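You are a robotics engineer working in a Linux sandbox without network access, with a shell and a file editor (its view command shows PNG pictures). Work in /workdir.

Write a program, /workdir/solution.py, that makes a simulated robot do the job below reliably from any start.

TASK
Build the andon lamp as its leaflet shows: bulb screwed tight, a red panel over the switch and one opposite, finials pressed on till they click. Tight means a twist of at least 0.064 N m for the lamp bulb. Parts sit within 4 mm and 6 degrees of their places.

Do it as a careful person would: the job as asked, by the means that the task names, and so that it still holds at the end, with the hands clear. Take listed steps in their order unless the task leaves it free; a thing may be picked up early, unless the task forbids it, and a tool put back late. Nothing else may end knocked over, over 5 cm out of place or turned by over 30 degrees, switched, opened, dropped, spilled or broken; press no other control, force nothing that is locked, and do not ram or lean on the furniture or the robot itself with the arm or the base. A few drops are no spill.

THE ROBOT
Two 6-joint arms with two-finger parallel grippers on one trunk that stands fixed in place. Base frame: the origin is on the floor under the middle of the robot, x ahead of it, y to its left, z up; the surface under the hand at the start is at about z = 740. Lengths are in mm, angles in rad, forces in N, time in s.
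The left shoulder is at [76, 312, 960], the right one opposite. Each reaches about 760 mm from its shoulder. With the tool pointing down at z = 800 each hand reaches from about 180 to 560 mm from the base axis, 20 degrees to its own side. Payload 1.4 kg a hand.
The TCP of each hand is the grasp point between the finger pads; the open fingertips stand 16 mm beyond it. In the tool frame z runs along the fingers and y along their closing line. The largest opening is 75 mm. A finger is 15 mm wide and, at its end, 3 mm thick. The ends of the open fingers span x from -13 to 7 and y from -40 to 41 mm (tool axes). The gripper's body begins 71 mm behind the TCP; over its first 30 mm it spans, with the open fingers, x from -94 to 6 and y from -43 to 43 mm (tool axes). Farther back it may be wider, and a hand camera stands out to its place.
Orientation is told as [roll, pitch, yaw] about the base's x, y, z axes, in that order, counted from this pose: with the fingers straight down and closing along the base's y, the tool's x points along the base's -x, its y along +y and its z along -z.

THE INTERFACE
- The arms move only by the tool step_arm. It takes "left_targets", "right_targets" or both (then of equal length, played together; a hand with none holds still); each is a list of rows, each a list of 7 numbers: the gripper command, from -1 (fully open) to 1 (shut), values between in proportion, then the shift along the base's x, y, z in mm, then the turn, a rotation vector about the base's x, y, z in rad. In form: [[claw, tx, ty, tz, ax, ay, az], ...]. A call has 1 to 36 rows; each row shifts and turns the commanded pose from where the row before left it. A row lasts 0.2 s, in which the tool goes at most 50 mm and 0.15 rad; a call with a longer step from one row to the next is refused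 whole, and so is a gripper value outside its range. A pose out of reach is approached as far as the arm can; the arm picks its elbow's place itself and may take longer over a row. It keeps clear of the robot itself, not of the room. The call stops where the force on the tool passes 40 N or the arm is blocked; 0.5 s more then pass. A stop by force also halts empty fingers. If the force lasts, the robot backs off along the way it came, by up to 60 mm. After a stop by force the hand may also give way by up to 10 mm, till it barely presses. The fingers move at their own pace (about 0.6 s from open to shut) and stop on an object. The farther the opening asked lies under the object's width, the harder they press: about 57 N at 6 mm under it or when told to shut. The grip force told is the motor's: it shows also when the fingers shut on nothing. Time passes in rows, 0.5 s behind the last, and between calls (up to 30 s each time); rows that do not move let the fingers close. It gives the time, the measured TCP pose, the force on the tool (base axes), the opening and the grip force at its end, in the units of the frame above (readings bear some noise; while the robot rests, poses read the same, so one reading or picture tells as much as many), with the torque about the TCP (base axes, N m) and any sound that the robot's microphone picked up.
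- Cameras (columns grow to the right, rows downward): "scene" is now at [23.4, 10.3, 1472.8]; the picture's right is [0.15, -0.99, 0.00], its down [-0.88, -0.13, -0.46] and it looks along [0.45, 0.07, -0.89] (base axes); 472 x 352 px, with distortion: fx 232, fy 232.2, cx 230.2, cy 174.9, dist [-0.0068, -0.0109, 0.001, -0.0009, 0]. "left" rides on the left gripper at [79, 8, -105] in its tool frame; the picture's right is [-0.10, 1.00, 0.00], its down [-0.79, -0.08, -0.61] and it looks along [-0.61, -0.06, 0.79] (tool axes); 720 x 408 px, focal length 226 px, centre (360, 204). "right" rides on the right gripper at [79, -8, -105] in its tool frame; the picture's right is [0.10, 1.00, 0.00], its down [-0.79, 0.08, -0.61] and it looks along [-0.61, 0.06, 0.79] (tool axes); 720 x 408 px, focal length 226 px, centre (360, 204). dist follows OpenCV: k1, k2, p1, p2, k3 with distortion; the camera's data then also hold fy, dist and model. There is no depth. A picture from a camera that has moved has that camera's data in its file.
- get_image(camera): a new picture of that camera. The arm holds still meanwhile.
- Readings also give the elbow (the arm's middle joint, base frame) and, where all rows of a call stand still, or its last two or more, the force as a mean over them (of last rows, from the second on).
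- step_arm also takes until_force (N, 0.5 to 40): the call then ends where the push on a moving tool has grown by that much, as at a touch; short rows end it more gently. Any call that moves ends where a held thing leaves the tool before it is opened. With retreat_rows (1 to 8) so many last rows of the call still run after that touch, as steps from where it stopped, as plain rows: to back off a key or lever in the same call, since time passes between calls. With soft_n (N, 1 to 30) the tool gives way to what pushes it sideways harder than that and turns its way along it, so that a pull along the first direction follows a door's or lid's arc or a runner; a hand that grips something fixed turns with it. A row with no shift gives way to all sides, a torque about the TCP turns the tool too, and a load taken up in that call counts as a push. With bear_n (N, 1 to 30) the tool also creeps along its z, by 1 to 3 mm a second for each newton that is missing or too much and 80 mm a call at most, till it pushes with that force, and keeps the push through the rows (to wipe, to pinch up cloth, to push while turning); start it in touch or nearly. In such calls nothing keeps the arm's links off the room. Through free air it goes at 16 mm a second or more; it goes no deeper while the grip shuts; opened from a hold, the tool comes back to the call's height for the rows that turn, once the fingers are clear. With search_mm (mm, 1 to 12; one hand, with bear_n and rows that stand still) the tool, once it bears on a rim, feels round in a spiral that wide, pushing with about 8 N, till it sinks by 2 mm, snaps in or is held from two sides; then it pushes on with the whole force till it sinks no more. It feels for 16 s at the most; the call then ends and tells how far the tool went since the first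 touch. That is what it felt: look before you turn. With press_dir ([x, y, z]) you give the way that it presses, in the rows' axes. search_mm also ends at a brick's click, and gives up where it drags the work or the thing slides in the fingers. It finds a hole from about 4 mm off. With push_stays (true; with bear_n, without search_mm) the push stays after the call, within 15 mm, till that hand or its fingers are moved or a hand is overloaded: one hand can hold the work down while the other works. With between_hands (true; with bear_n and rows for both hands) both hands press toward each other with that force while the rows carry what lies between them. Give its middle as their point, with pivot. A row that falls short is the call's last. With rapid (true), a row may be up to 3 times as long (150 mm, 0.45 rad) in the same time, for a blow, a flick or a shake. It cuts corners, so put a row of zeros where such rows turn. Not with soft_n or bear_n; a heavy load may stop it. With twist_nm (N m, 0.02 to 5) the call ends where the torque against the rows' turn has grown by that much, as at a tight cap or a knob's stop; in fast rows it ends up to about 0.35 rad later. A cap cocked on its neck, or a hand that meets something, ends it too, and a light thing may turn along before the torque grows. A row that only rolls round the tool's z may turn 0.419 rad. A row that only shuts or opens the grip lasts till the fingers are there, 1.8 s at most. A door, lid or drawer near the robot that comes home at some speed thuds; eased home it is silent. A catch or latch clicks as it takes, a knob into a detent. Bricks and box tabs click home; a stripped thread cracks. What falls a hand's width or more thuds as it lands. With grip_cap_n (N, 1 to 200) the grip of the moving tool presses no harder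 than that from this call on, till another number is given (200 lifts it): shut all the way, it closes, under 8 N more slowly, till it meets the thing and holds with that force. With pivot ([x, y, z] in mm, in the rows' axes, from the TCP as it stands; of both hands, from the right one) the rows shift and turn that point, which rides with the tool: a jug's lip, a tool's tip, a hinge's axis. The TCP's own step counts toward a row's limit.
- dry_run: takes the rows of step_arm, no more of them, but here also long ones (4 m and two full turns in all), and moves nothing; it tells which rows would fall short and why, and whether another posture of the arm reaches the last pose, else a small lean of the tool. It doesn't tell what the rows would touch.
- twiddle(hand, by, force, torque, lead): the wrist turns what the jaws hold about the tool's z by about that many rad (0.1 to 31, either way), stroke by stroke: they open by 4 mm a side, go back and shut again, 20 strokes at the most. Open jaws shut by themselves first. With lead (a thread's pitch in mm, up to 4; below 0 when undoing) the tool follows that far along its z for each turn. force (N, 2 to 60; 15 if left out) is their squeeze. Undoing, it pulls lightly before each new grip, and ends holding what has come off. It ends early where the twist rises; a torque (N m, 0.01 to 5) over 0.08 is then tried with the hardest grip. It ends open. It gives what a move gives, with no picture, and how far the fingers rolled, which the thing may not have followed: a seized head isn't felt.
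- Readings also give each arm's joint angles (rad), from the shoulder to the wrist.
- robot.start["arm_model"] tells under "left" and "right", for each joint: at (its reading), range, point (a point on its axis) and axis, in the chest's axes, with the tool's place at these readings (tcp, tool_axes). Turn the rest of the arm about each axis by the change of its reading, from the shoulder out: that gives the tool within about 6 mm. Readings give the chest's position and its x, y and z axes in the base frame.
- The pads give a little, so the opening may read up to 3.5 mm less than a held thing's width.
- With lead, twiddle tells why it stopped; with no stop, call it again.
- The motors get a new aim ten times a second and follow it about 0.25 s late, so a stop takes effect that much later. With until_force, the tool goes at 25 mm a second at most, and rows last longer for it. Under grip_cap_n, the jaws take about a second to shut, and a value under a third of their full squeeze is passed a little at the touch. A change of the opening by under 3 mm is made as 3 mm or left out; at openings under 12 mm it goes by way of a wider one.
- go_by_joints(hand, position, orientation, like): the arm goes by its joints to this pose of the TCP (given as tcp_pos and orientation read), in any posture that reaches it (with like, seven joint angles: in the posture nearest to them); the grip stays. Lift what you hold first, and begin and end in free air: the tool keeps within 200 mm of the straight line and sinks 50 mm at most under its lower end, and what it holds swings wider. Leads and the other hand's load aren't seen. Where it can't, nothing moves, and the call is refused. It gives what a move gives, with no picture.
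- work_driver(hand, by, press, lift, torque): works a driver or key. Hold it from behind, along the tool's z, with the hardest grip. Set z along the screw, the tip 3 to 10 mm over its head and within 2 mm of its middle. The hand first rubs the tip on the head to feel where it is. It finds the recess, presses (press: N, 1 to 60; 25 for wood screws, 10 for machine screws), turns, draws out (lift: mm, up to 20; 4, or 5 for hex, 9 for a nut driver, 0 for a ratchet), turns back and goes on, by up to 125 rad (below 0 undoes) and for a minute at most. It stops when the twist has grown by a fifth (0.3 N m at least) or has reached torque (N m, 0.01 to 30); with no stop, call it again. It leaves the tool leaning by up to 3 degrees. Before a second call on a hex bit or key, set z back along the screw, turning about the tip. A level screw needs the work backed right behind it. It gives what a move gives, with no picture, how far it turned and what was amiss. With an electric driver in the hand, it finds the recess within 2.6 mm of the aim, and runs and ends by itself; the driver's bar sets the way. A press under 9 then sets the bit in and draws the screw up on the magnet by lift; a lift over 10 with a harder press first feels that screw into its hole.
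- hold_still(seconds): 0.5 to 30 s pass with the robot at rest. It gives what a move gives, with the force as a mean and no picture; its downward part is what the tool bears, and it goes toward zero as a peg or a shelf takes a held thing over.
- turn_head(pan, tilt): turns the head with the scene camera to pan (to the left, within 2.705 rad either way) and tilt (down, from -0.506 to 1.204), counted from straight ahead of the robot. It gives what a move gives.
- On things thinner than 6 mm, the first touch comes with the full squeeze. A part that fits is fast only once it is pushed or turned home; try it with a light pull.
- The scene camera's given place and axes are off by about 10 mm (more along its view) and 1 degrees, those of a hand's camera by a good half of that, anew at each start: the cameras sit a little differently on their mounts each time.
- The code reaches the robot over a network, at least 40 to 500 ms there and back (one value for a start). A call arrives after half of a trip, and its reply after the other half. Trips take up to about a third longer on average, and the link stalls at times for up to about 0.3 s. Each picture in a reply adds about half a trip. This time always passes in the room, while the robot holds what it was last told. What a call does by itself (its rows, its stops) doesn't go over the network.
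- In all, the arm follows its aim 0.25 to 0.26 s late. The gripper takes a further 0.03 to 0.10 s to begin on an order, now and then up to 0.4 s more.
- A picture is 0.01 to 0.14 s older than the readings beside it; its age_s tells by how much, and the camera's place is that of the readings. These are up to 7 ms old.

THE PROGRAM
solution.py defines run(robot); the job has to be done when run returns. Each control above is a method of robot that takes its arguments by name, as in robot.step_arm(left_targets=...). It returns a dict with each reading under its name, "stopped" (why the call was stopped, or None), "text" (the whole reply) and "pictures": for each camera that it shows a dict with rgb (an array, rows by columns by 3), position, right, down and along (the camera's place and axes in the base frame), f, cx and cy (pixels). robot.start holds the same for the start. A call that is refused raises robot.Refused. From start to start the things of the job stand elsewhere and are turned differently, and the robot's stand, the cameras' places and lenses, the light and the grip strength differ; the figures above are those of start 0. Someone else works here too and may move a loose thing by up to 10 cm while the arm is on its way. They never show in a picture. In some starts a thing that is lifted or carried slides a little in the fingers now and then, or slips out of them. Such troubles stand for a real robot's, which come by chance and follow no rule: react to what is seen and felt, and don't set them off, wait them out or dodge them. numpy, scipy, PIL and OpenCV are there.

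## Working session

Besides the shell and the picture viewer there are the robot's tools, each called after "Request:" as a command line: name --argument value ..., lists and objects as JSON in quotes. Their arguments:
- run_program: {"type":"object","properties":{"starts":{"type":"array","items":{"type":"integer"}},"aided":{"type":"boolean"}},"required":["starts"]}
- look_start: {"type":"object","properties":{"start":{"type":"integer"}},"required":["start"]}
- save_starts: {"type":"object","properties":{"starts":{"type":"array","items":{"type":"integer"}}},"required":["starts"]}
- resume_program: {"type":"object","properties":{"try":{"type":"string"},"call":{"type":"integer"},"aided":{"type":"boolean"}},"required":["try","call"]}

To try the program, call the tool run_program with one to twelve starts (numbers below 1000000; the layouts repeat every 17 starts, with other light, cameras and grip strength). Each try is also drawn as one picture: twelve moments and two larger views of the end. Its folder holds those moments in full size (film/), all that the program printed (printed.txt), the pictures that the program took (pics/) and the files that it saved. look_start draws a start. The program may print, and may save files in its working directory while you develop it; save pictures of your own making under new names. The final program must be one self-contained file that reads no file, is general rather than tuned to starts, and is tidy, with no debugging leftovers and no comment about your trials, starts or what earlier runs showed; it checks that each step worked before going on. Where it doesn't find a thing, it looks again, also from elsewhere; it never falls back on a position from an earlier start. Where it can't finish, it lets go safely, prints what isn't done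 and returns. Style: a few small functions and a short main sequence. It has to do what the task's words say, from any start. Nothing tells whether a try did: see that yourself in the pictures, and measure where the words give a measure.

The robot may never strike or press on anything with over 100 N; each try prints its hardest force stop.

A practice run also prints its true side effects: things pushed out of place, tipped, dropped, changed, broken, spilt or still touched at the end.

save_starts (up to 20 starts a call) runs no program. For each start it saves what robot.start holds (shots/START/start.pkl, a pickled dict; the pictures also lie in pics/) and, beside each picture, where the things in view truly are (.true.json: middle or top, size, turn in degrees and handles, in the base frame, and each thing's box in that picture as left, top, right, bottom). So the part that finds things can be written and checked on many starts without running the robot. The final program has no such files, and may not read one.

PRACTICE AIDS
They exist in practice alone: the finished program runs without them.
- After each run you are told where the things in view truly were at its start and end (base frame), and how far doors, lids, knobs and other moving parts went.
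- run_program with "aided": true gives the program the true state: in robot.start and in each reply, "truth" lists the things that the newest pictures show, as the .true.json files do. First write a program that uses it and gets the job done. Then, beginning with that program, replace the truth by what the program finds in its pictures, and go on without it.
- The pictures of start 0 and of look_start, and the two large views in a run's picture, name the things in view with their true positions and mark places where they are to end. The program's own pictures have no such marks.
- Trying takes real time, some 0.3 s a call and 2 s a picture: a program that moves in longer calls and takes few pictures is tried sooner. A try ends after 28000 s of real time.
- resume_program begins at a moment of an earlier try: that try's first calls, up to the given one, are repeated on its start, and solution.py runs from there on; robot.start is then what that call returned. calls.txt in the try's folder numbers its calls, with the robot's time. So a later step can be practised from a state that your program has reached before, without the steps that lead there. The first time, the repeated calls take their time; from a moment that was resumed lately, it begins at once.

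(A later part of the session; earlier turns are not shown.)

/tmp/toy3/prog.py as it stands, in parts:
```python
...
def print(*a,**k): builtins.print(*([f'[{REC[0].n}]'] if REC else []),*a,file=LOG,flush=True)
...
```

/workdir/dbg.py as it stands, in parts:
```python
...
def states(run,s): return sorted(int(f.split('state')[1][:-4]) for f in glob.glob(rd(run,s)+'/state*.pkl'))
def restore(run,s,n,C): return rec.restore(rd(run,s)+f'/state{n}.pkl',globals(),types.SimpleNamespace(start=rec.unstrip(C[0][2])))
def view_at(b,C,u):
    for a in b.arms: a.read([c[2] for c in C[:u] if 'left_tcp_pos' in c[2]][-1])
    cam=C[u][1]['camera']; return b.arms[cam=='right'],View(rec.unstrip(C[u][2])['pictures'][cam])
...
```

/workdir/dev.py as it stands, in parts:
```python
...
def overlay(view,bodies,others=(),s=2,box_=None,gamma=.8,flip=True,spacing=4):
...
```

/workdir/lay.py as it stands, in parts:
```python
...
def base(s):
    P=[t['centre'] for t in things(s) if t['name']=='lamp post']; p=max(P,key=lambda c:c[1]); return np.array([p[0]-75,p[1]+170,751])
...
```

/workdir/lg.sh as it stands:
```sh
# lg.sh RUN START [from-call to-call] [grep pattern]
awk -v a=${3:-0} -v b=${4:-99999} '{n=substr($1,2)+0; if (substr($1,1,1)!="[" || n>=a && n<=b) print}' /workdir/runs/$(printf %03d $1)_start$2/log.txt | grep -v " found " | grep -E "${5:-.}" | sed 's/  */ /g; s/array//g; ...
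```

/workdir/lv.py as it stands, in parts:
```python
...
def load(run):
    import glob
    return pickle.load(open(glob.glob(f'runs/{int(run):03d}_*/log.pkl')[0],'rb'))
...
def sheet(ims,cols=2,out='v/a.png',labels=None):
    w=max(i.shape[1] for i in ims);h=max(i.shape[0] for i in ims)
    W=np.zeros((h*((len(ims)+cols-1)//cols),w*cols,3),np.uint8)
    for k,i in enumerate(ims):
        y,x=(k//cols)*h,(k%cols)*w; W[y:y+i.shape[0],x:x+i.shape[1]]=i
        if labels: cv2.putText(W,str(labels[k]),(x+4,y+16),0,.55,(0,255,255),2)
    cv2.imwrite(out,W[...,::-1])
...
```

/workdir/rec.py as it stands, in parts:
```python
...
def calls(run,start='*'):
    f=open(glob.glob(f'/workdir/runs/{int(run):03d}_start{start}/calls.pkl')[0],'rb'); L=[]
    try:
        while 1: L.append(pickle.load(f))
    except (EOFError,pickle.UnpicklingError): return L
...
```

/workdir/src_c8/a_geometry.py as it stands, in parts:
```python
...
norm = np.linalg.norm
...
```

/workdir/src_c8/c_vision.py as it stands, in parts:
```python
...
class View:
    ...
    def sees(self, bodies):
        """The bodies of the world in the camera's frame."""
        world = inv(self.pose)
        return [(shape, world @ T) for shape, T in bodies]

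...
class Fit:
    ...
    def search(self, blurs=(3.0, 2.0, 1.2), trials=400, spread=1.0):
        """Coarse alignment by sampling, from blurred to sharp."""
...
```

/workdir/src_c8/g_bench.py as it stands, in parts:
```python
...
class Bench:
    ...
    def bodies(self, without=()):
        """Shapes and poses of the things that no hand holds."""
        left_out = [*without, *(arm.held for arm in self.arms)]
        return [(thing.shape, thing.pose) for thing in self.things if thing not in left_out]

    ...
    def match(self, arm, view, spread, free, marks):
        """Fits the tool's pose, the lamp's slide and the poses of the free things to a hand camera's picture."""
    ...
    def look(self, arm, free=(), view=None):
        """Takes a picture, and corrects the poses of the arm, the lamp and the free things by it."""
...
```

```bash
cd /workdir && cat > t60.py <<'E'
import re,sys,glob,numpy as np,collections,pickle,lay
R=collections.defaultdict(list); FIN=pickle.load(open('finials.pkl','rb'))
for f in sorted(glob.glob(f'runs/{int(sys.argv[1]):03d}_start*/log.txt')):
    s=int(f.split('start')[1].split('/')[0]); fin=np.array([t['centre'] for t in FIN[s%17]])-lay.base(s%17)
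    for l in open(f):
        l=l.replace('np.float64','').replace('array','')
        m=re.match(r'\[(\d+)\]\s+examined (.*?) \[(.*?)\] \[(.*?)\] \(\(\[(.*?)\]\), (\w+), (\w+), (\d+), \((.*?)\), \((.*?)\), (.*)\)',l)
        if m:
            a=np.array(m[3].split(),float); b=np.array(m[5].split(','),float); t=re.search(r'\[(.*?)\]',m[11]); e=np.linalg.norm(np.array(t[1].split(','),float)) if t else -1
            if m[2]=='finial': e=min(e if e>=0 else 999,np.linalg.norm(fin-b,axis=1).min())
            R[m[2]].append((s,int(m[1]),m[4].count('(('),np.linalg.norm(a-b),float(m[9]),float(m[10]),e,m[7][0],int(m[4].split()[-1][:-1])))
for k,L in R.items():
    for nv in (1,2):
        good=[r for r in L if r[2]==nv and r[6]<2.8]; bad=[r for r in L if r[2]==nv and r[6]>=2.8]
        print(k,nv,'good',len(good),'merit',np.percentile([r[5] for r in good] or [0],[0,10,50]).round(2),'share',np.percentile([r[4] for r in good] or [0],[0,10,50]).round(2),'bad:',' '.join(f'{r[0]}/{r[1]}:m{r[5]:.2f},s{r[4]:.2f},j{r[3]:.0f},e{r[6]:.0f}{r[7]}' for r in bad if r[5]>.24),len(bad))
E
python t60.py 23; cat t29.py | head -20
```

```text
battery 1 good 13 merit [0.32 0.38 0.51] share [0.69 0.72 0.83] bad: 68/25:m0.42,s0.73,j61,e6F 68/29:m0.33,s0.44,j52,e41F 69/26:m0.42,s0.73,j5,e3F 3
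battery 2 good 14 merit [0.48 0.48 0.54] share [0.74 0.74 0.82] bad: 69/28:m0.42,s0.70,j1,e4F 2
holder 1 good 11 merit [0.28 0.38 0.5 ] share [0.61 0.67 0.69] bad: 70/32:m0.34,s0.63,j16,e14F 70/36:m0.37,s0.67,j9,e3F 75/30:m0.47,s0.70,j21,e20F 79/30:m0.43,s0.64,j2,e3F 4
holder 2 good 13 merit [0.41 0.42 0.46] share [0.58 0.61 0.68] bad: 70/34:m0.25,s0.48,j22,e10F 75/33:m0.53,s0.76,j3,e22F 2
bulb 1 good 22 merit [0.26 0.29 0.38] share [0.45 0.62 0.74] bad: 70/225:m0.27,s0.56,j12,e5F 73/334:m0.25,s0.58,j20,e25F 77/149:m0.34,s0.61,j4,e5F 78/162:m0.41,s0.83,j24,e21T 14
bulb 2 good 26 merit [0.26 0.32 0.39] share [0.51 0.6  0.7 ] bad:  4
plain rail 1 good 25 merit [0.34 0.46 0.57] share [0.57 0.76 0.85] bad: 71/39:m0.49,s0.72,j8,e7F 77/43:m0.43,s0.73,j36,e20T 2
plain rail 2 good 26 merit [0.53 0.53 0.6 ] share [0.73 0.75 0.83] bad: 79/45:m0.49,s0.79,j3,e5F 1
lipped rail 1 good 26 merit [0.32 0.42 0.56] share [0.8  0.84 0.94] bad: 78/89:m0.28,s0.58,j49,e346F 8
lipped rail 2 good 25 merit [0.35 0.44 0.58] share [0.75 0.81 0.9 ] bad:  8
finial 1 good 37 merit [0.33 0.39 0.55] share [0.6  0.74 0.89] bad: 68/61:m0.54,s0.94,j0,e134T 68/70:m0.48,s0.87,j4,e326T 68/74:m0.48,s0.84,j1,e127T 70/75:m0.64,s1.02,j1,e308T 70/93:m0.50,s0.85,j1,e140T 71/56:m0.53,s0.79,j2,e183T 71/60:m0.57,s0.91,j1,e173T 71/69:m0.45,s0.85,j2,e475T 72/102:m0.56,s0.96,j5,e101T 72/559:m0.50,s0.85,j1,e76T 73/52:m0.48,s0.88,j0,e235T 73/56:m0.52,s0.95,j2,e420T 73/65:m0.61,s0.98,j1,e490T 73/909:m0.41,s0.83,j2,e331T 74/55:m0.54,s0.84,j0,e124T 74/74:m0.27,s0.60,j18,e227F 74/82:m0.32,s0.88,j6,e7F 74/601:m0.35,s0.63,j2,e5F 74/636:m0.31,s0.62,j6,e7T 74/654:m0.33,s0.73,j7,e8T 74/658:m0.31,s0.62,j5,e3T 74/670:m0.39,s0.81,j4,e3T 74/678:m0.36,s0.70,j4,e5T 75/58:m0.48,s0.85,j1,e240T 75/66:m0.50,s0.84,j0,e58T 75/70:m0.45,s0.77,j1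,e49T 76/67:m0.56,s0.94,j0,e452T 76/71:m0.56,s0.84,j3,e3F 77/57:m0.58,s0.90,j2,e93T 77/70:m0.49,s0.86,j1,e259T 78/60:m0.53,s0.92,j0,e229T 78/68:m0.57,s0.95,j0,e301T 78/629:m0.57,s0.98,j3,e309T 79/58:m0.41,s0.69,j1,e140T 79/66:m0.62,s0.98,j0,e340T 79/70:m0.50,s0.94,j1,e56T 43
finial 2 good 41 merit [0.27 0.44 0.54] share [0.52 0.76 0.87] bad: 68/63:m0.64,s0.99,j0,e134T 68/72:m0.56,s0.95,j0,e326T 68/78:m0.49,s0.79,j3,e129T 70/77:m0.62,s0.98,j0,e308T 70/95:m0.61,s0.95,j0,e140T 71/58:m0.59,s0.89,j1,e183T 71/62:m0.61,s0.92,j0,e173T 71/71:m0.43,s0.88,j0,e475T 72/104:m0.61,s0.98,j1,e100T 72/562:m0.52,s0.77,j0,e76T 73/54:m0.55,s0.92,j0,e235T 73/58:m0.55,s0.95,j1,e420T 73/67:m0.62,s0.95,j0,e490T 73/911:m0.47,s0.83,j0,e331T 74/57:m0.59,s0.89,j0,e124T 74/77:m0.40,s0.80,j18,e230T 74/86:m0.32,s0.65,j1,e7F 74/656:m0.40,s0.75,j2,e7T 74/660:m0.35,s0.61,j3,e4T 75/60:m0.50,s0.84,j0,e240T 75/68:m0.61,s0.93,j0,e58T 75/72:m0.52,s0.82,j1,e49T 76/69:m0.61,s0.98,j0,e193T 76/137:m0.64,s0.94,j0,e192T 77/59:m0.54,s0.88,j0,e93T 77/72:m0.45,s0.82,j0,e259T 78/62:m0.54,s0.90,j0,e229T 78/72:m0.57,s0.94,j0,e301T 78/76:m0.42,s0.77,j2,e74T 78/631:m0.61,s0.96,j0,e309T 79/60:m0.51,s0.83,j1,e141T 79/68:m0.66,s0.99,j0,e340T 79/72:m0.52,s0.91,j1,e55T 37
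post 1 good 2 merit [0.41 0.41 0.43] share [0.67 0.67 0.69] bad: 70/169:m0.45,s0.78,j9,e4F 73/386:m0.51,s0.83,j4,e3F 2
post 2 good 4 merit [0.4  0.42 0.46] share [0.65 0.67 0.74] bad:  0
cream panel 1 good 1 merit [0.31 0.31 0.31] share [0.52 0.52 0.52] bad: 71/388:m0.35,s0.58,j2,e30 1
cream panel 2 good 2 merit [0.35 0.35 0.36] share [0.58 0.58 0.6 ] bad:  0
"""truth changes: python t29.py RUN START"""
from dbg import *
run,s=sys.argv[1:3]; C=rec.calls(run,s); B=lay.base(int(s)%17); known=[]
for n,c in enumerate(C):
    for t in c[2].get('truth') or []:
        k=NAMES.get(t['name'],t['name']); p=np.array(t['centre'])-B
        same=[u for u in known if u[0]==k]
        if not any(norm(u[1]-p)<2.5 and (abs((u[2]-t['yaw']+180)%360-180)<8) for u in same):
            known.append((k,p,t['yaw']))
            if n>0 and (len(sys.argv)<4 or k.startswith(sys.argv[3])): print(n,k,p,t['yaw'],t['tilt'],end='; ')
```

```bash
cd /workdir && python t29.py 23 73 bulb | cut -c1-400; echo; grep -B1 -A2 "lamp not found" runs/023_start*/log.txt | grep -E "lamp not|setback: the lamp" | cut -c10-100 | tr '\n' ' '; cat > t61.py <<'E'
from dbg import *
ims=[]; lab=[]
for arg in sys.argv[2:]:
    s,n=map(int,arg.split('/')); run=int(sys.argv[1]); C=rec.calls(run,s); st=max(k for k in states(run,s) if k<n); b,_=restore(run,s,st,C)
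    a,v=view_at(b,C,n); b.look(a,view=v); seated=[t for t in b.things if t.seated]
    ims.append(overlay(v,v.sees([(t.shape,t.pose) for t in seated]),v.sees(b.bodies(seated))+v.others,1.3,(110,0,610,408))); lab.append(f'{arg} {v.lamp[0]:.2f} {v.quality:.2f}')
sheet(ims,2,labels=lab)
E
```

```text
108 bulb [ 114. -319.   16.] -19.0 90; 114 bulb [ 117. -319.   16.] -4.0 90; 408 bulb [ 113. -318.   41.] -7.0 90; 409 bulb [-168. -396.   46.] -138.0 90; 411 bulb [-169. -396.   16.] -131.0 91; 424 bulb [-170. -394.   46.] -129.0 91; 425 bulb [ 51.  38. 238.] -176.0 24; 426 bulb [  0.  -1. 104.] -168.0 0; 428 bulb [  5.   2. 105.] -169.0 20; 430 bulb [ 3. -1. 96.] -166.0 25; 431 bulb [ 5.  1. 98.

start68/log.txt:[438]   lamp not found (np.float64(0.2), 780) start68/log.txt-[438]   setback: the lamp is not where it was start68/log.txt:[440]   lamp not found (np.float64(0.23), 913) start68/log.txt-[440]   setback: the lamp is not where it was start73/log.txt:[898]   lamp not found (np.float64(0.22), 1414) start73/log.txt-[898]   setback: the lamp is not where it was start73/log.txt:[900]   lamp not found (np.float64(0.21), 1440) start73/log.txt-[900]   setback: the lamp is not where it was start73/log.txt:[926]   lamp not found (np.float64(0.22), 1605) start74/log.txt:[512]   lamp not found (np.float64(0.2), 2455) start76/log.txt:[410]   lamp not found (np.float64(0.24), 423) start76/log.txt-[410]   setback: the lamp is not where it was start76/log.txt:[412]   lamp not found (np.float64(0.25), 429) start76/log.txt-[412]   setback: the lamp is not where it was start76/log.txt:[414]   lamp not found (np.float64(0.18), 437) start76/log.txt-[414]   setback: the lamp is not where it was start79/log.txt:[226]   lamp not found (np.float64(0.26), 654) start79/log.txt:[233]   lamp not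 found (np.float64(0.26), 624) start79/log.txt-[233]   setback: the lamp is not where it was 
```

```bash
cd /workdir && python t61.py 23 73/898 74/512 76/410 79/233
```

```text
(no output)
```

View /workdir/v/a.png

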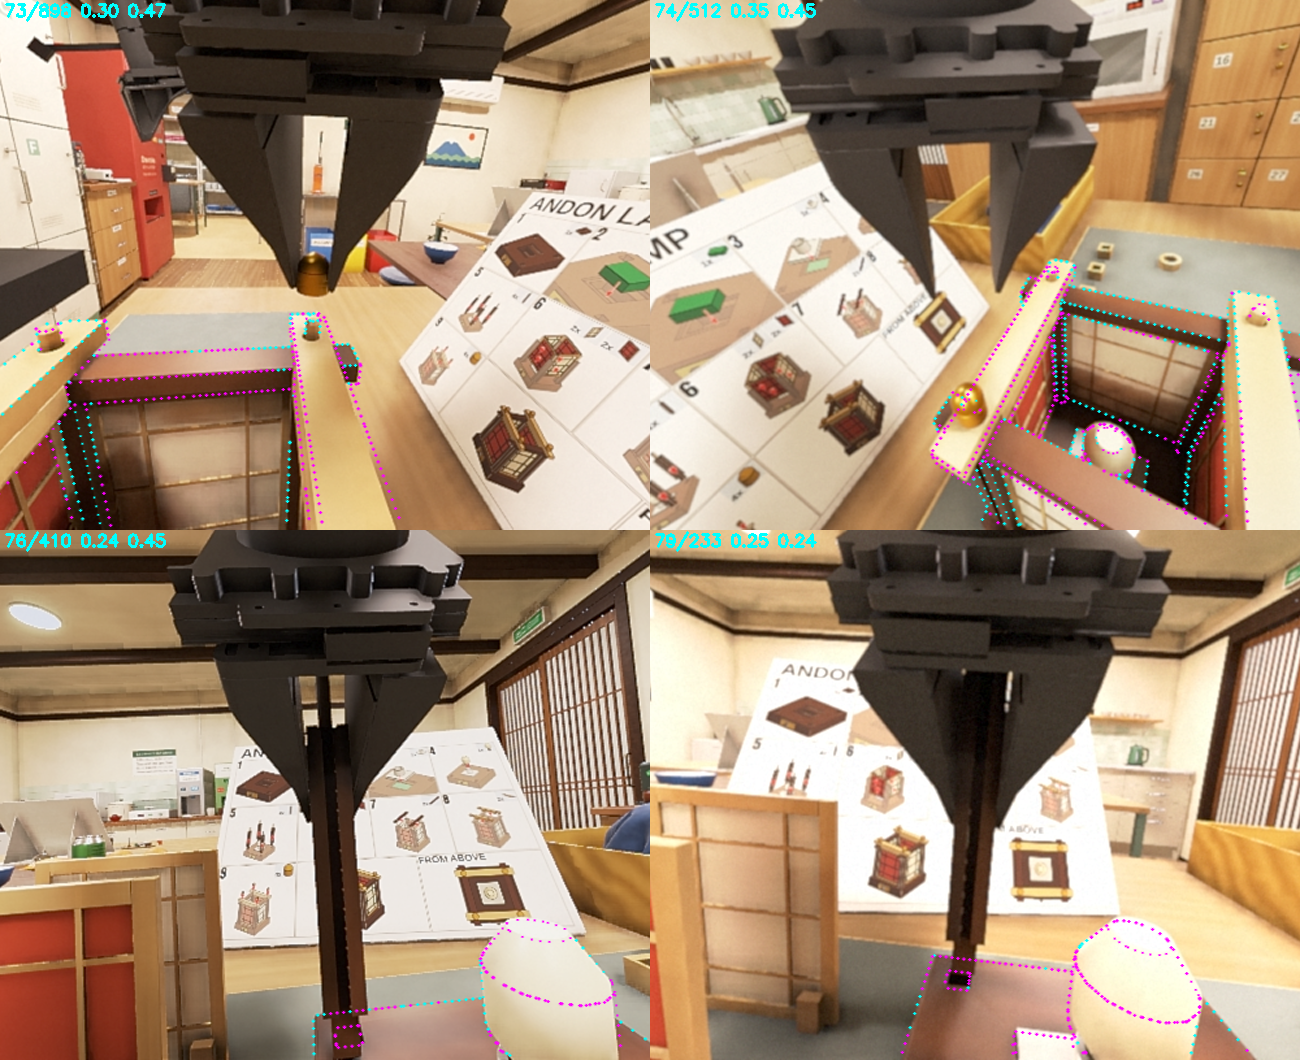

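```bash
cd /workdir && for s in 71 72 73 74 75 76 79; do grep -B1 -A3 -E "setback: (the (bulb|finial|cream panel|plain rail|battery|holder|lipped rail) is not where|the fingers|the bulb does not sit|no hand)" runs/023_start$s/log.txt | sed 's/np.float64//g; s/array//g; s/  */ /g; s/\. / /g' | grep -vE "^--|move|==" | cut -c1-190 | head -$([ $s = 74 ] && echo 16 || echo 14) | sed "s/^/$s /"; done | grep -v "^73 \[3"
```

```text
71 [386] seen 0.49 0.33 262 [ 0.4 0.1 -0 -0 27.2 -3.5]
71 [386] setback: the cream panel is not where it was
71 [388] examined cream panel [ 53 170 62.] [((0.44), 133)] (([ 52., 169., 63.]), None, 0, 3, (0.58), (0.35), (([ 2.8, 0.6, -1.3]), -90.0, 0))
71 [390] examined cream panel [ 52 169 63.] [((0.44), 133), ((0.42), 213)] (([ 54., 170., 61.]), None, 0, 0, (0.61), (0.36), (([ 0.9, -0.2, 0.8]), -90.0, 0))
72 [551] seen 0.64 0.0 116 [ 0 0 0 -0 0 0.]
72 [551] setback: the finial is not where it was
72 [553] examined finial [ -71 -237 9.] [((0.59), 180)] (([ -71., -237., 9.]), 0, True, 0, (0.16), (0.04), (([196.3, 33.1, -0.1]), -29.0, 0))
72 [557] found finial [ 21 -225 9.] 0 0.51 (([104.4, 21.3, -0.1]), -29.0, 0)
72 [559] examined finial [ 21 -225 9.] [((0.61), 174)] (([ 20., -225., 9.]), 0, True, 0, (0.85), (0.5), (([105.3, 21.3, -0.1]), -29.0, 0))
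73 [832] at grasp [ 8.6 -2.4 15.5 -24.7 -40.2 -1.9] [0.9 0.8 2.6] (([0.5, 0.4, 1.4]), -69.0, 0)
73 [835] setback: the fingers do not get round the lipped rail
73 [837] examined lipped rail [ 81 346 10.] [((0.65), 180)] (([ 80., 345., 10.]), 0, False, 2, (0.95), (0.52), (([0.2, 0.6, 0.9]), -68.0, 0))
73 [839] examined lipped rail [ 80 345 10.] [((0.65), 179), ((0.73), 188)] (([ 79., 345., 11.]), 0, True, 0, (0.9), (0.53), (([0.6, 0.6, 0.1]), -68.0, 0))
74 [80] seen 0.46 0.33 108 [ 0 -0.6 -0.2 -0.7 0.9 -1 ]
74 [80] setback: the finial is not where it was
74 [82] examined finial [141 -66 -3.] [((0.63), 175)] (([135., -68., -4.]), 0, False, 39, (0.88), (0.32), (([7 , 2 , 1.1]), -71.0, 104))
74 [86] examined finial [135 -68 -4.] [((0.63), 171), ((0.57), 218)] (([136., -68., -5.]), 0, False, 40, (0.65), (0.32), (([6.1, 1.5, 1.9]), -71.0, 104))
74 [125] seen 0.55 0.26 225 [ 0.3 -0 0.2 0.8 0.2 -0.7]
74 [125] setback: the bulb is not where it was
74 [127] examined bulb [ 15 -374 16.] [((0.78), 188)] (([ 19., -373., 16.]), 0, True, 90, (0.62), (0.38), (([-0.6, -0.4, -0.1]), 17.0, 90))
74 [129] examined bulb [ 19 -373 16.] [((0.78), 189), ((0.6), 182)] (([ 18., -372., 16.]), 0, True, 90, (0.64), (0.46), (([-0.5, -1.1, -0.1]), 17.0, 90))
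74 [385] seen 0.5 0.37 171 [ -0.2 0.3 -0 -0.4 -14.2 2.2]
74 [385] setback: the cream panel is not where it was
74 [387] examined cream panel [ 53 170 62.] [((0.51), 208)] (([ 53., 170., 63.]), None, 0, 2, (0.52), (0.31), (([ 0 , 0.2, -1.1]), -90.0, 1))
74 [389] examined cream panel [ 53 170 63.] [((0.51), 207), ((0.57), 226)] (([ 53., 170., 62.]), None, 0, 2, (0.58), (0.35), (([ 0.2, 0.5, -0.1]), -90.0, 1))
74 [598] setback: no hand finds a way to do it
74 [601] examined finial [136 -68 -5.] [((0.62), 232)] (([136., -66., -4.]), 0, False, 40, (0.63), (0.35), (([ 4.6, -0.4, 1.1]), -78.0, 90))
74 [603] examined finial [136 -66 -4.] [((0.62), 232), ((0.62), 226)] (([139., -66., -3.]), 1, True, 90, (0.76), (0.44), (([1.6, 0.2, 0.2]), -78.0, 90))
74 [603] setback: no hand finds a way to do it
75 [98] setback: no hand finds a way to do it
75 [100] examined holder [ 156 -178 -11.] [((0.57), 236)] (([ 160., -180., 9.]), 0, False, 11, (0.68), (0.49), (([ 1.5, -0.3, 1.3]), -108.0, 12))
75 [103] examined holder [ 160 -180 9.] [((0.57), 219), ((0.61), 229)] (([ 161., -180., 9.]), 0, False, 12, (0.71), (0.46), (([ 1.4, -0.2, 1.2]), -108.0, 12))
75 [176] check 0.59 0.26 535 [ 0.4 0 0.5 0.3 0.8 -0.2] 0.29 527 [ 1.1 0.5 0.7 16.4 -5.5 2.1] (([1.1, 0.2, 0.3]), -170.0, 0)
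75 [176] setback: the bulb does not sit in its seat
75 [178] examined bulb [-34 0 79.] [((0.59), 240)] (([-34., -0., 80.]), None, 0, 1, (0.45), (0.27), (([ 0.1, 0.4, -0.9]), -170.0, 0))
75 [180] examined bulb [-34 -0 80.] [((0.59), 239), ((0.68), 161)] (([-34., 0., 79.]), None, 0, 0, (0.51), (0.31), (([ 0 , -0.1, -0.3]), -170.0, 0))
75 [438] seen 0.44 0.02 344 [-0 0.1 -0 -0.1 0.7 0.4]
75 [438] setback: the plain rail is not where it was
75 [440] examined plain rail [-50 320 5.] [((0.62), 172)] (([ 30., 309., 5.]), 0, True, 0, (0.97), (0.67), (([-0.1, -0.2, -0.3]), -1.0, 0))
75 [442] examined plain rail [ 30 309 5.] [((0.62), 195), ((0.73), 174)] (([ 30., 308., 4.]), 0, False, 0, (0.93), (0.72), (([0.4, 1 , 1 ]), -1.0, 0))
76 [194] seen 0.65 0.32 129 [ 1.2 0.1 0.1 1.8 -0.3 -10.2]
76 [194] setback: the bulb is not where it was
76 [196] examined bulb [ 5 -380 16.] [((0.79), 157)] (([ 7., -380., 16.]), 0, True, 90, (0.74), (0.4), (([-0.1, 0 , -0.2]), -1.0, 90))
76 [198] examined bulb [ 7 -380 16.] [((0.79), 158), ((0.73), 191)] (([ 7., -380., 16.]), 0, True, 90, (0.71), (0.46), (([-0.2, 0.1, -0.1]), -1.0, 90))
79 [76] at grasp [ 0.7 -2.1 5.5 -9.5 -3 0.1] [-0.2 1.6 0.8] (([ 0 , -0.2, -0.8]), 92.0, 0)
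79 [80] setback: the fingers do not get round the battery
79 [82] examined battery [-169 -201 9.] [((0.68), 165)] (([-168., -200., 10.]), 0, False, 1, (0.69), (0.37), (([-0.9, -0.5, -2 ]), 92.0, 0))
79 [84] examined battery [-168 -200 10.] [((0.68), 163), ((0.64), 177)] (([-169., -201., 8.]), 0, True, 0, (0.74), (0.5), (([-0.4, -0.3, -0.2]), 92.0, 0))
79 [122] seen 0.62 0.31 130 [ 0.3 -0.4 -0 2 0.1 1.3]
79 [122] setback: the bulb is not where it was
79 [124] examined bulb [ 20 -389 16.] [((0.73), 170)] (([ 22., -388., 16.]), 0, True, 90, (0.79), (0.37), (([ 0.2, 0.5, -0.2]), -1.0, 90))
79 [126] examined bulb [ 22 -388 16.] [((0.73), 171), ((0.64), 152)] (([ 22., -388., 16.]), 0, True, 90, (0.66), (0.31), (([ 0.1, -0.2, 0.1]), -1.0, 90))
```

```bash
cd /workdir && W=230 ./lg.sh 23 73 573 632 | sed 's/np.float64//g' | grep -vE "setback|move post right [0-9.]* \[1" | head -42; W=230 ./lg.sh 23 72 | awk '/== post \[55 -55/{p=1} /== red/{exit} p' | sed 's/np.float64//g' | grep -E "over|near| in " | head -20
```

```text
[573] check 0.64 0.75 415 [-0 0.3 0 -1.2 1.2 0.9] 0.73 410 [-0.2 0.4 -0.1 -2.3 8.1 7.6] (([0.4, -0.3, 0.3]), -90.0, 0)
[573] == post [55 -55] call 573 t=2151 cpu=845
[573] move post right 1.9 [75 -230 88] to [54.6 -54.7 103.7] None [20 20] 18.0
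[575] seen 0.7 0.57 189 [-0.5 0.1 -0 -1.1 -2.1 2.4]
[577] at grasp [0.3 0.1 -1.7 1 1.5 0.3] [-0.6 0.3 -0.1] (([0.5, -0.1, 0]), -90.0, 0)
[579] shut 18.4 18.5 55.1 [-0.4 0.2 -2.1 -0.2 3.2 -4] [1.1 -1.1 -0.9]
[582] grasp 0.47 0.47 773 [0.6 -0.1 1.7 -8 -9.7 -6.4] [-0 0.1 1.5 -10 -19.2 -10.1]
[582] over 0.76 ((0.6), 1168) [-1.9 -1 -0.5 13.8 12.9 -3.9] lamp [-0.7 0.3 -1.1] seat [0 0] [] (([0.9, -1.2, 1.2]), -90.0, 1)
[583] near [-0.4 -0.2 -1.9 1.6 1.7 1.2] [1 1 0]
[584] in [5.9 -0.2 -1.2 -3.8 -28.4 -2.8] [1.8 0.4 3.8] [-7 -1 -1]
[586] move post right 3.8 [2.9 -0.1 -1] to [54.2 -54.8 103.7] None [180 21] 18.0
[588] grasp 0.52 0.48 782 [0.7 -0.2 2 -6.6 -9.6 -5.7] [0.3 0 1.9 -7.2 -13.8 -9.9]
[588] over 0.77 ((0.58), 1179) [1.1 -0.9 1.5 5.7 -2.5 -3.5] lamp [-0.7 -0.2 -3.4] seat [0 0] [] (([0 , -0.5, 1.2]), -90.0, 0)
[589] near [0.5 0.2 1.1 3.8 2.7 -0.6] [-1 1 0]
[590] in [-2.6 -2.5 -1.8 -13.5 6.3 -0.7] [-0.6 -0.9 4.1] [-10 9 -1]
[592] move post right 6.8 [3 -0.2 -0.7] to [54.1 -55.4 103.7] None [180 21] 18.0
[594] grasp 0.54 0.48 791 [0.8 -0.2 2 -6.5 -10.6 -5.7] [0.3 0 1.7 -8.6 -17.9 -7.6]
[594] over 0.76 ((0.57), 1130) [-0.2 1.2 0.6 3.1 -0.9 3.6] lamp [-0.9 0.2 -3.5] seat [0 0] [] (([0.9, -0.9, 1.3]), -91.0, 0)
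[595] near [-0.3 -0.6 0.5 2.5 1.2 1.5] [-1 1 0]
[596] in [-3.1 -0.2 -1.7 -7.9 10.1 3.4] [1.6 -0.5 4.1] [-10 9 -2]
[598] move post right 9.8 [3 -0.2 -0.7] to [53.9 -55 103.7] None [180 21] 18.0
[600] grasp 0.52 0.5 770 [0.7 -0.2 2 -7 -14.2 -5.4] [0.5 0 1.8 -6.9 -17.6 -11.5]
[600] over 0.76 ((0.59), 1162) [-0.9 -1.1 0.2 5.1 0.6 -0.1] lamp [-0.7 0.1 -2.8] seat [0 0] [] (([-0.1, -1 , 1.9]), -90.0, 0)
[602] near [1.5 -0 3.1 5.2 -4.3 4.3] [-1 -1 0]
[603] in [-4 -1.9 -2.2 -1.6 6.7 2.1] [-3.6 -1.5 4] [-11 8 8]
[605] move post right 12.8 [3 -0.2 -0.8] to [54.2 -55.1 103.7] None [180 21] 18.0
[607] grasp 0.52 0.52 773 [0.7 -0.2 1.9 -6.7 -14.7 -5.2] [0.4 -0 1.8 -7.9 -18.8 -6.9]
[607] over 0.77 ((0.59), 1150) [-0.2 -0.4 0.7 4.2 3.2 0.8] lamp [-0.7 -0.6 -1.9] seat [0 0] [] (([0.5, -0.7, 1.4]), -90.0, 0)
[609] near [2.4 -1 -0.3 0.5 -6.2 -3] [1 1 0]
[610] in [3.6 -0 -2.4 -0.4 -20.5 -5.2] [-2.2 0.2 1.6] [0 -7 -1]
[612] move post right 15.8 [3 -0.2 -0.8] to [54.2 -55.7 103.7] None [180 21] 18.0
[614] grasp 0.53 0.47 784 [0.8 -0.2 1.9 -6.3 -17.1 -4.8] [0.3 0 1.7 -8.3 -24.6 -6.5]
[614] over 0.77 ((0.6), 1139) [0.7 0.3 -1.8 -0.6 -0.7 0.6] lamp [-1.1 0.2 -1.5] seat [0 0] [] (([0.9, -0.9, 1.9]), -90.0, 1)
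[615] near [-0.3 -0.2 -2.7 1.4 1.2 1.1] [-1 -1 0]
[616] in [-1.4 -2.8 -1.9 -9.2 8.1 -2.1] [-0.2 0.4 5.1] [-8 5 -1]
[618] move post right 18.8 [3.1 -0.2 -0.8] to [53.8 -54.9 103.7] None [180 21] 18.0
[620] grasp 0.53 0.49 789 [0.9 -0.2 2 -5.7 -17 -4.1] [0.4 -0 1.4 -9.1 -27.1 -5.5]
[620] over 0.77 ((0.58), 1153) [-0.3 1.1 0.3 2.2 -4.7 5.4] lamp [-1.1 -0.2 -3.1] seat [0 0] [] (([1 , -0.6, 2]), -91.0, 0)
[621] near [-0.2 0.7 0.8 -0.4 -1.1 2.4] [-1 -1 0]
[622] in [-4.6 -3.6 -2.1 -11.9 15.7 -3.5] [-0.7 -1 2.8] [-3 7 4]
[624] move post right 21.8 [3.2 -0.2 -0.8] to [53.8 -55.4 103.7] None [180 21] 18.0
[626] grasp 0.52 0.43 795 [0.8 -0.2 1.8 -6.6 -17.6 -4.7] [-1.1 0.4 0.9 -18.5 -43.1 8.6]
[263] over 0.62 ((0.6), 863) [2.4 -0.4 -5.2 16.9 -6.3 -4.9] lamp [-0 -0.2 -1.5] seat [0 0] [] (([0.5, -0.1, 0.5]), -180.0, 1)
[265] near [0.5 -0.5 -4.1 2.8 3.3 -4.8] [-1 -1 0]
[266] in [-6.1 -4.5 -0.7 -17.8 19.7 7.8] [-0.3 0.8 1.5] [-3 -1 0]
[270] over 0.63 ((0.65), 720) [-3.2 -2.1 -7.4 -17.5 16.5 -6.9] lamp [-1.2 -1.1 -8.1] seat [0 0] [] (([0.4, 0.4, 0.3]), 180.0, 2)
[272] over 0.6 ((0.61), 839) [0.6 0.8 4.3 8.4 -10.6 4.6] lamp [-1.2 -1.2 -7.6] seat [0 0] [] (([1.3, 0.5, 0]), 179.0, 0)
[273] near [-0.2 -0.5 -1.9 0.4 3.1 0.4] [-1 -1 0]
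[274] in [-7 -5.6 -1.2 -23 21.5 8.1] [-0.3 0.7 3.9] [-8 16 0]
[278] over 0.6 ((0.59), 805) [0.3 -0.3 0.9 0.8 1.2 -2.3] lamp [-1.2 -1 -7.2] seat [0 0] [] (([0.9, 0.1, -0.4]), 180.0, 0)
[280] near [-0.1 -2.2 -4 -7.8 -0.8 -3.3] [1 -1 0]
[281] in [-1.2 1.1 -15.4 -3.1 17.7 0.5] [1.3 0.6 -0.7] [9 -14 -2]
[296] over 0.66 ((0.69), 973) [-2.5 1.3 0.3 8.7 10.8 -5.3] lamp [-1.5 -0.4 -14] seat [0 0] [] (([0.2, 1 , 1]), -91.0, 1)
[298] near [0.6 0.9 5.2 11 -6.8 0.9] [-1 1 0]
[299] in [-6.7 -0 -1.4 -1.4 15.3 6] [-0.7 -0.1 3.1] [-4 7 1]
[303] over 0.65 ((0.64), 960) [3 3.1 3.5 14.3 -10 -7.2] lamp [-1.8 -0.7 -22.1] seat [0 0] [] (([-0.4, 2.5, 0.2]), -91.0, 1)
[305] near [-0.3 0.1 -2.2 -1.1 0.7 0.8] [1 -1 0]
[306] in [0.1 -1.9 -10.7 -5.2 1.5 3.1] [4.7 5.3 0.4] [8 -2 0]
[321] over 0.69 ((0.67), 1983) [1.1 3.4 -0.1 -0.9 -18.7 -0.4] lamp [-1.1 -0.8 -17.5] seat [0 0] [] (([0.1, 1.3, -0.4]), -1.0, 1)
[323] near [1.2 2.1 -4.2 -2.5 1.5 2.4] [1 1 0]
[324] in [3.7 3.6 -0.5 23.4 -16.8 5] [-2.9 -4.1 1.5] [18 -4 5]
[328] over 0.72 ((0.7), 1987) [2.8 4.3 2.3 17.6 -8.8 2] lamp [-1.1 -0.5 -14.2] seat [0 0] [] (([0.7, 1.1, 0]), -1.0, 1)
```

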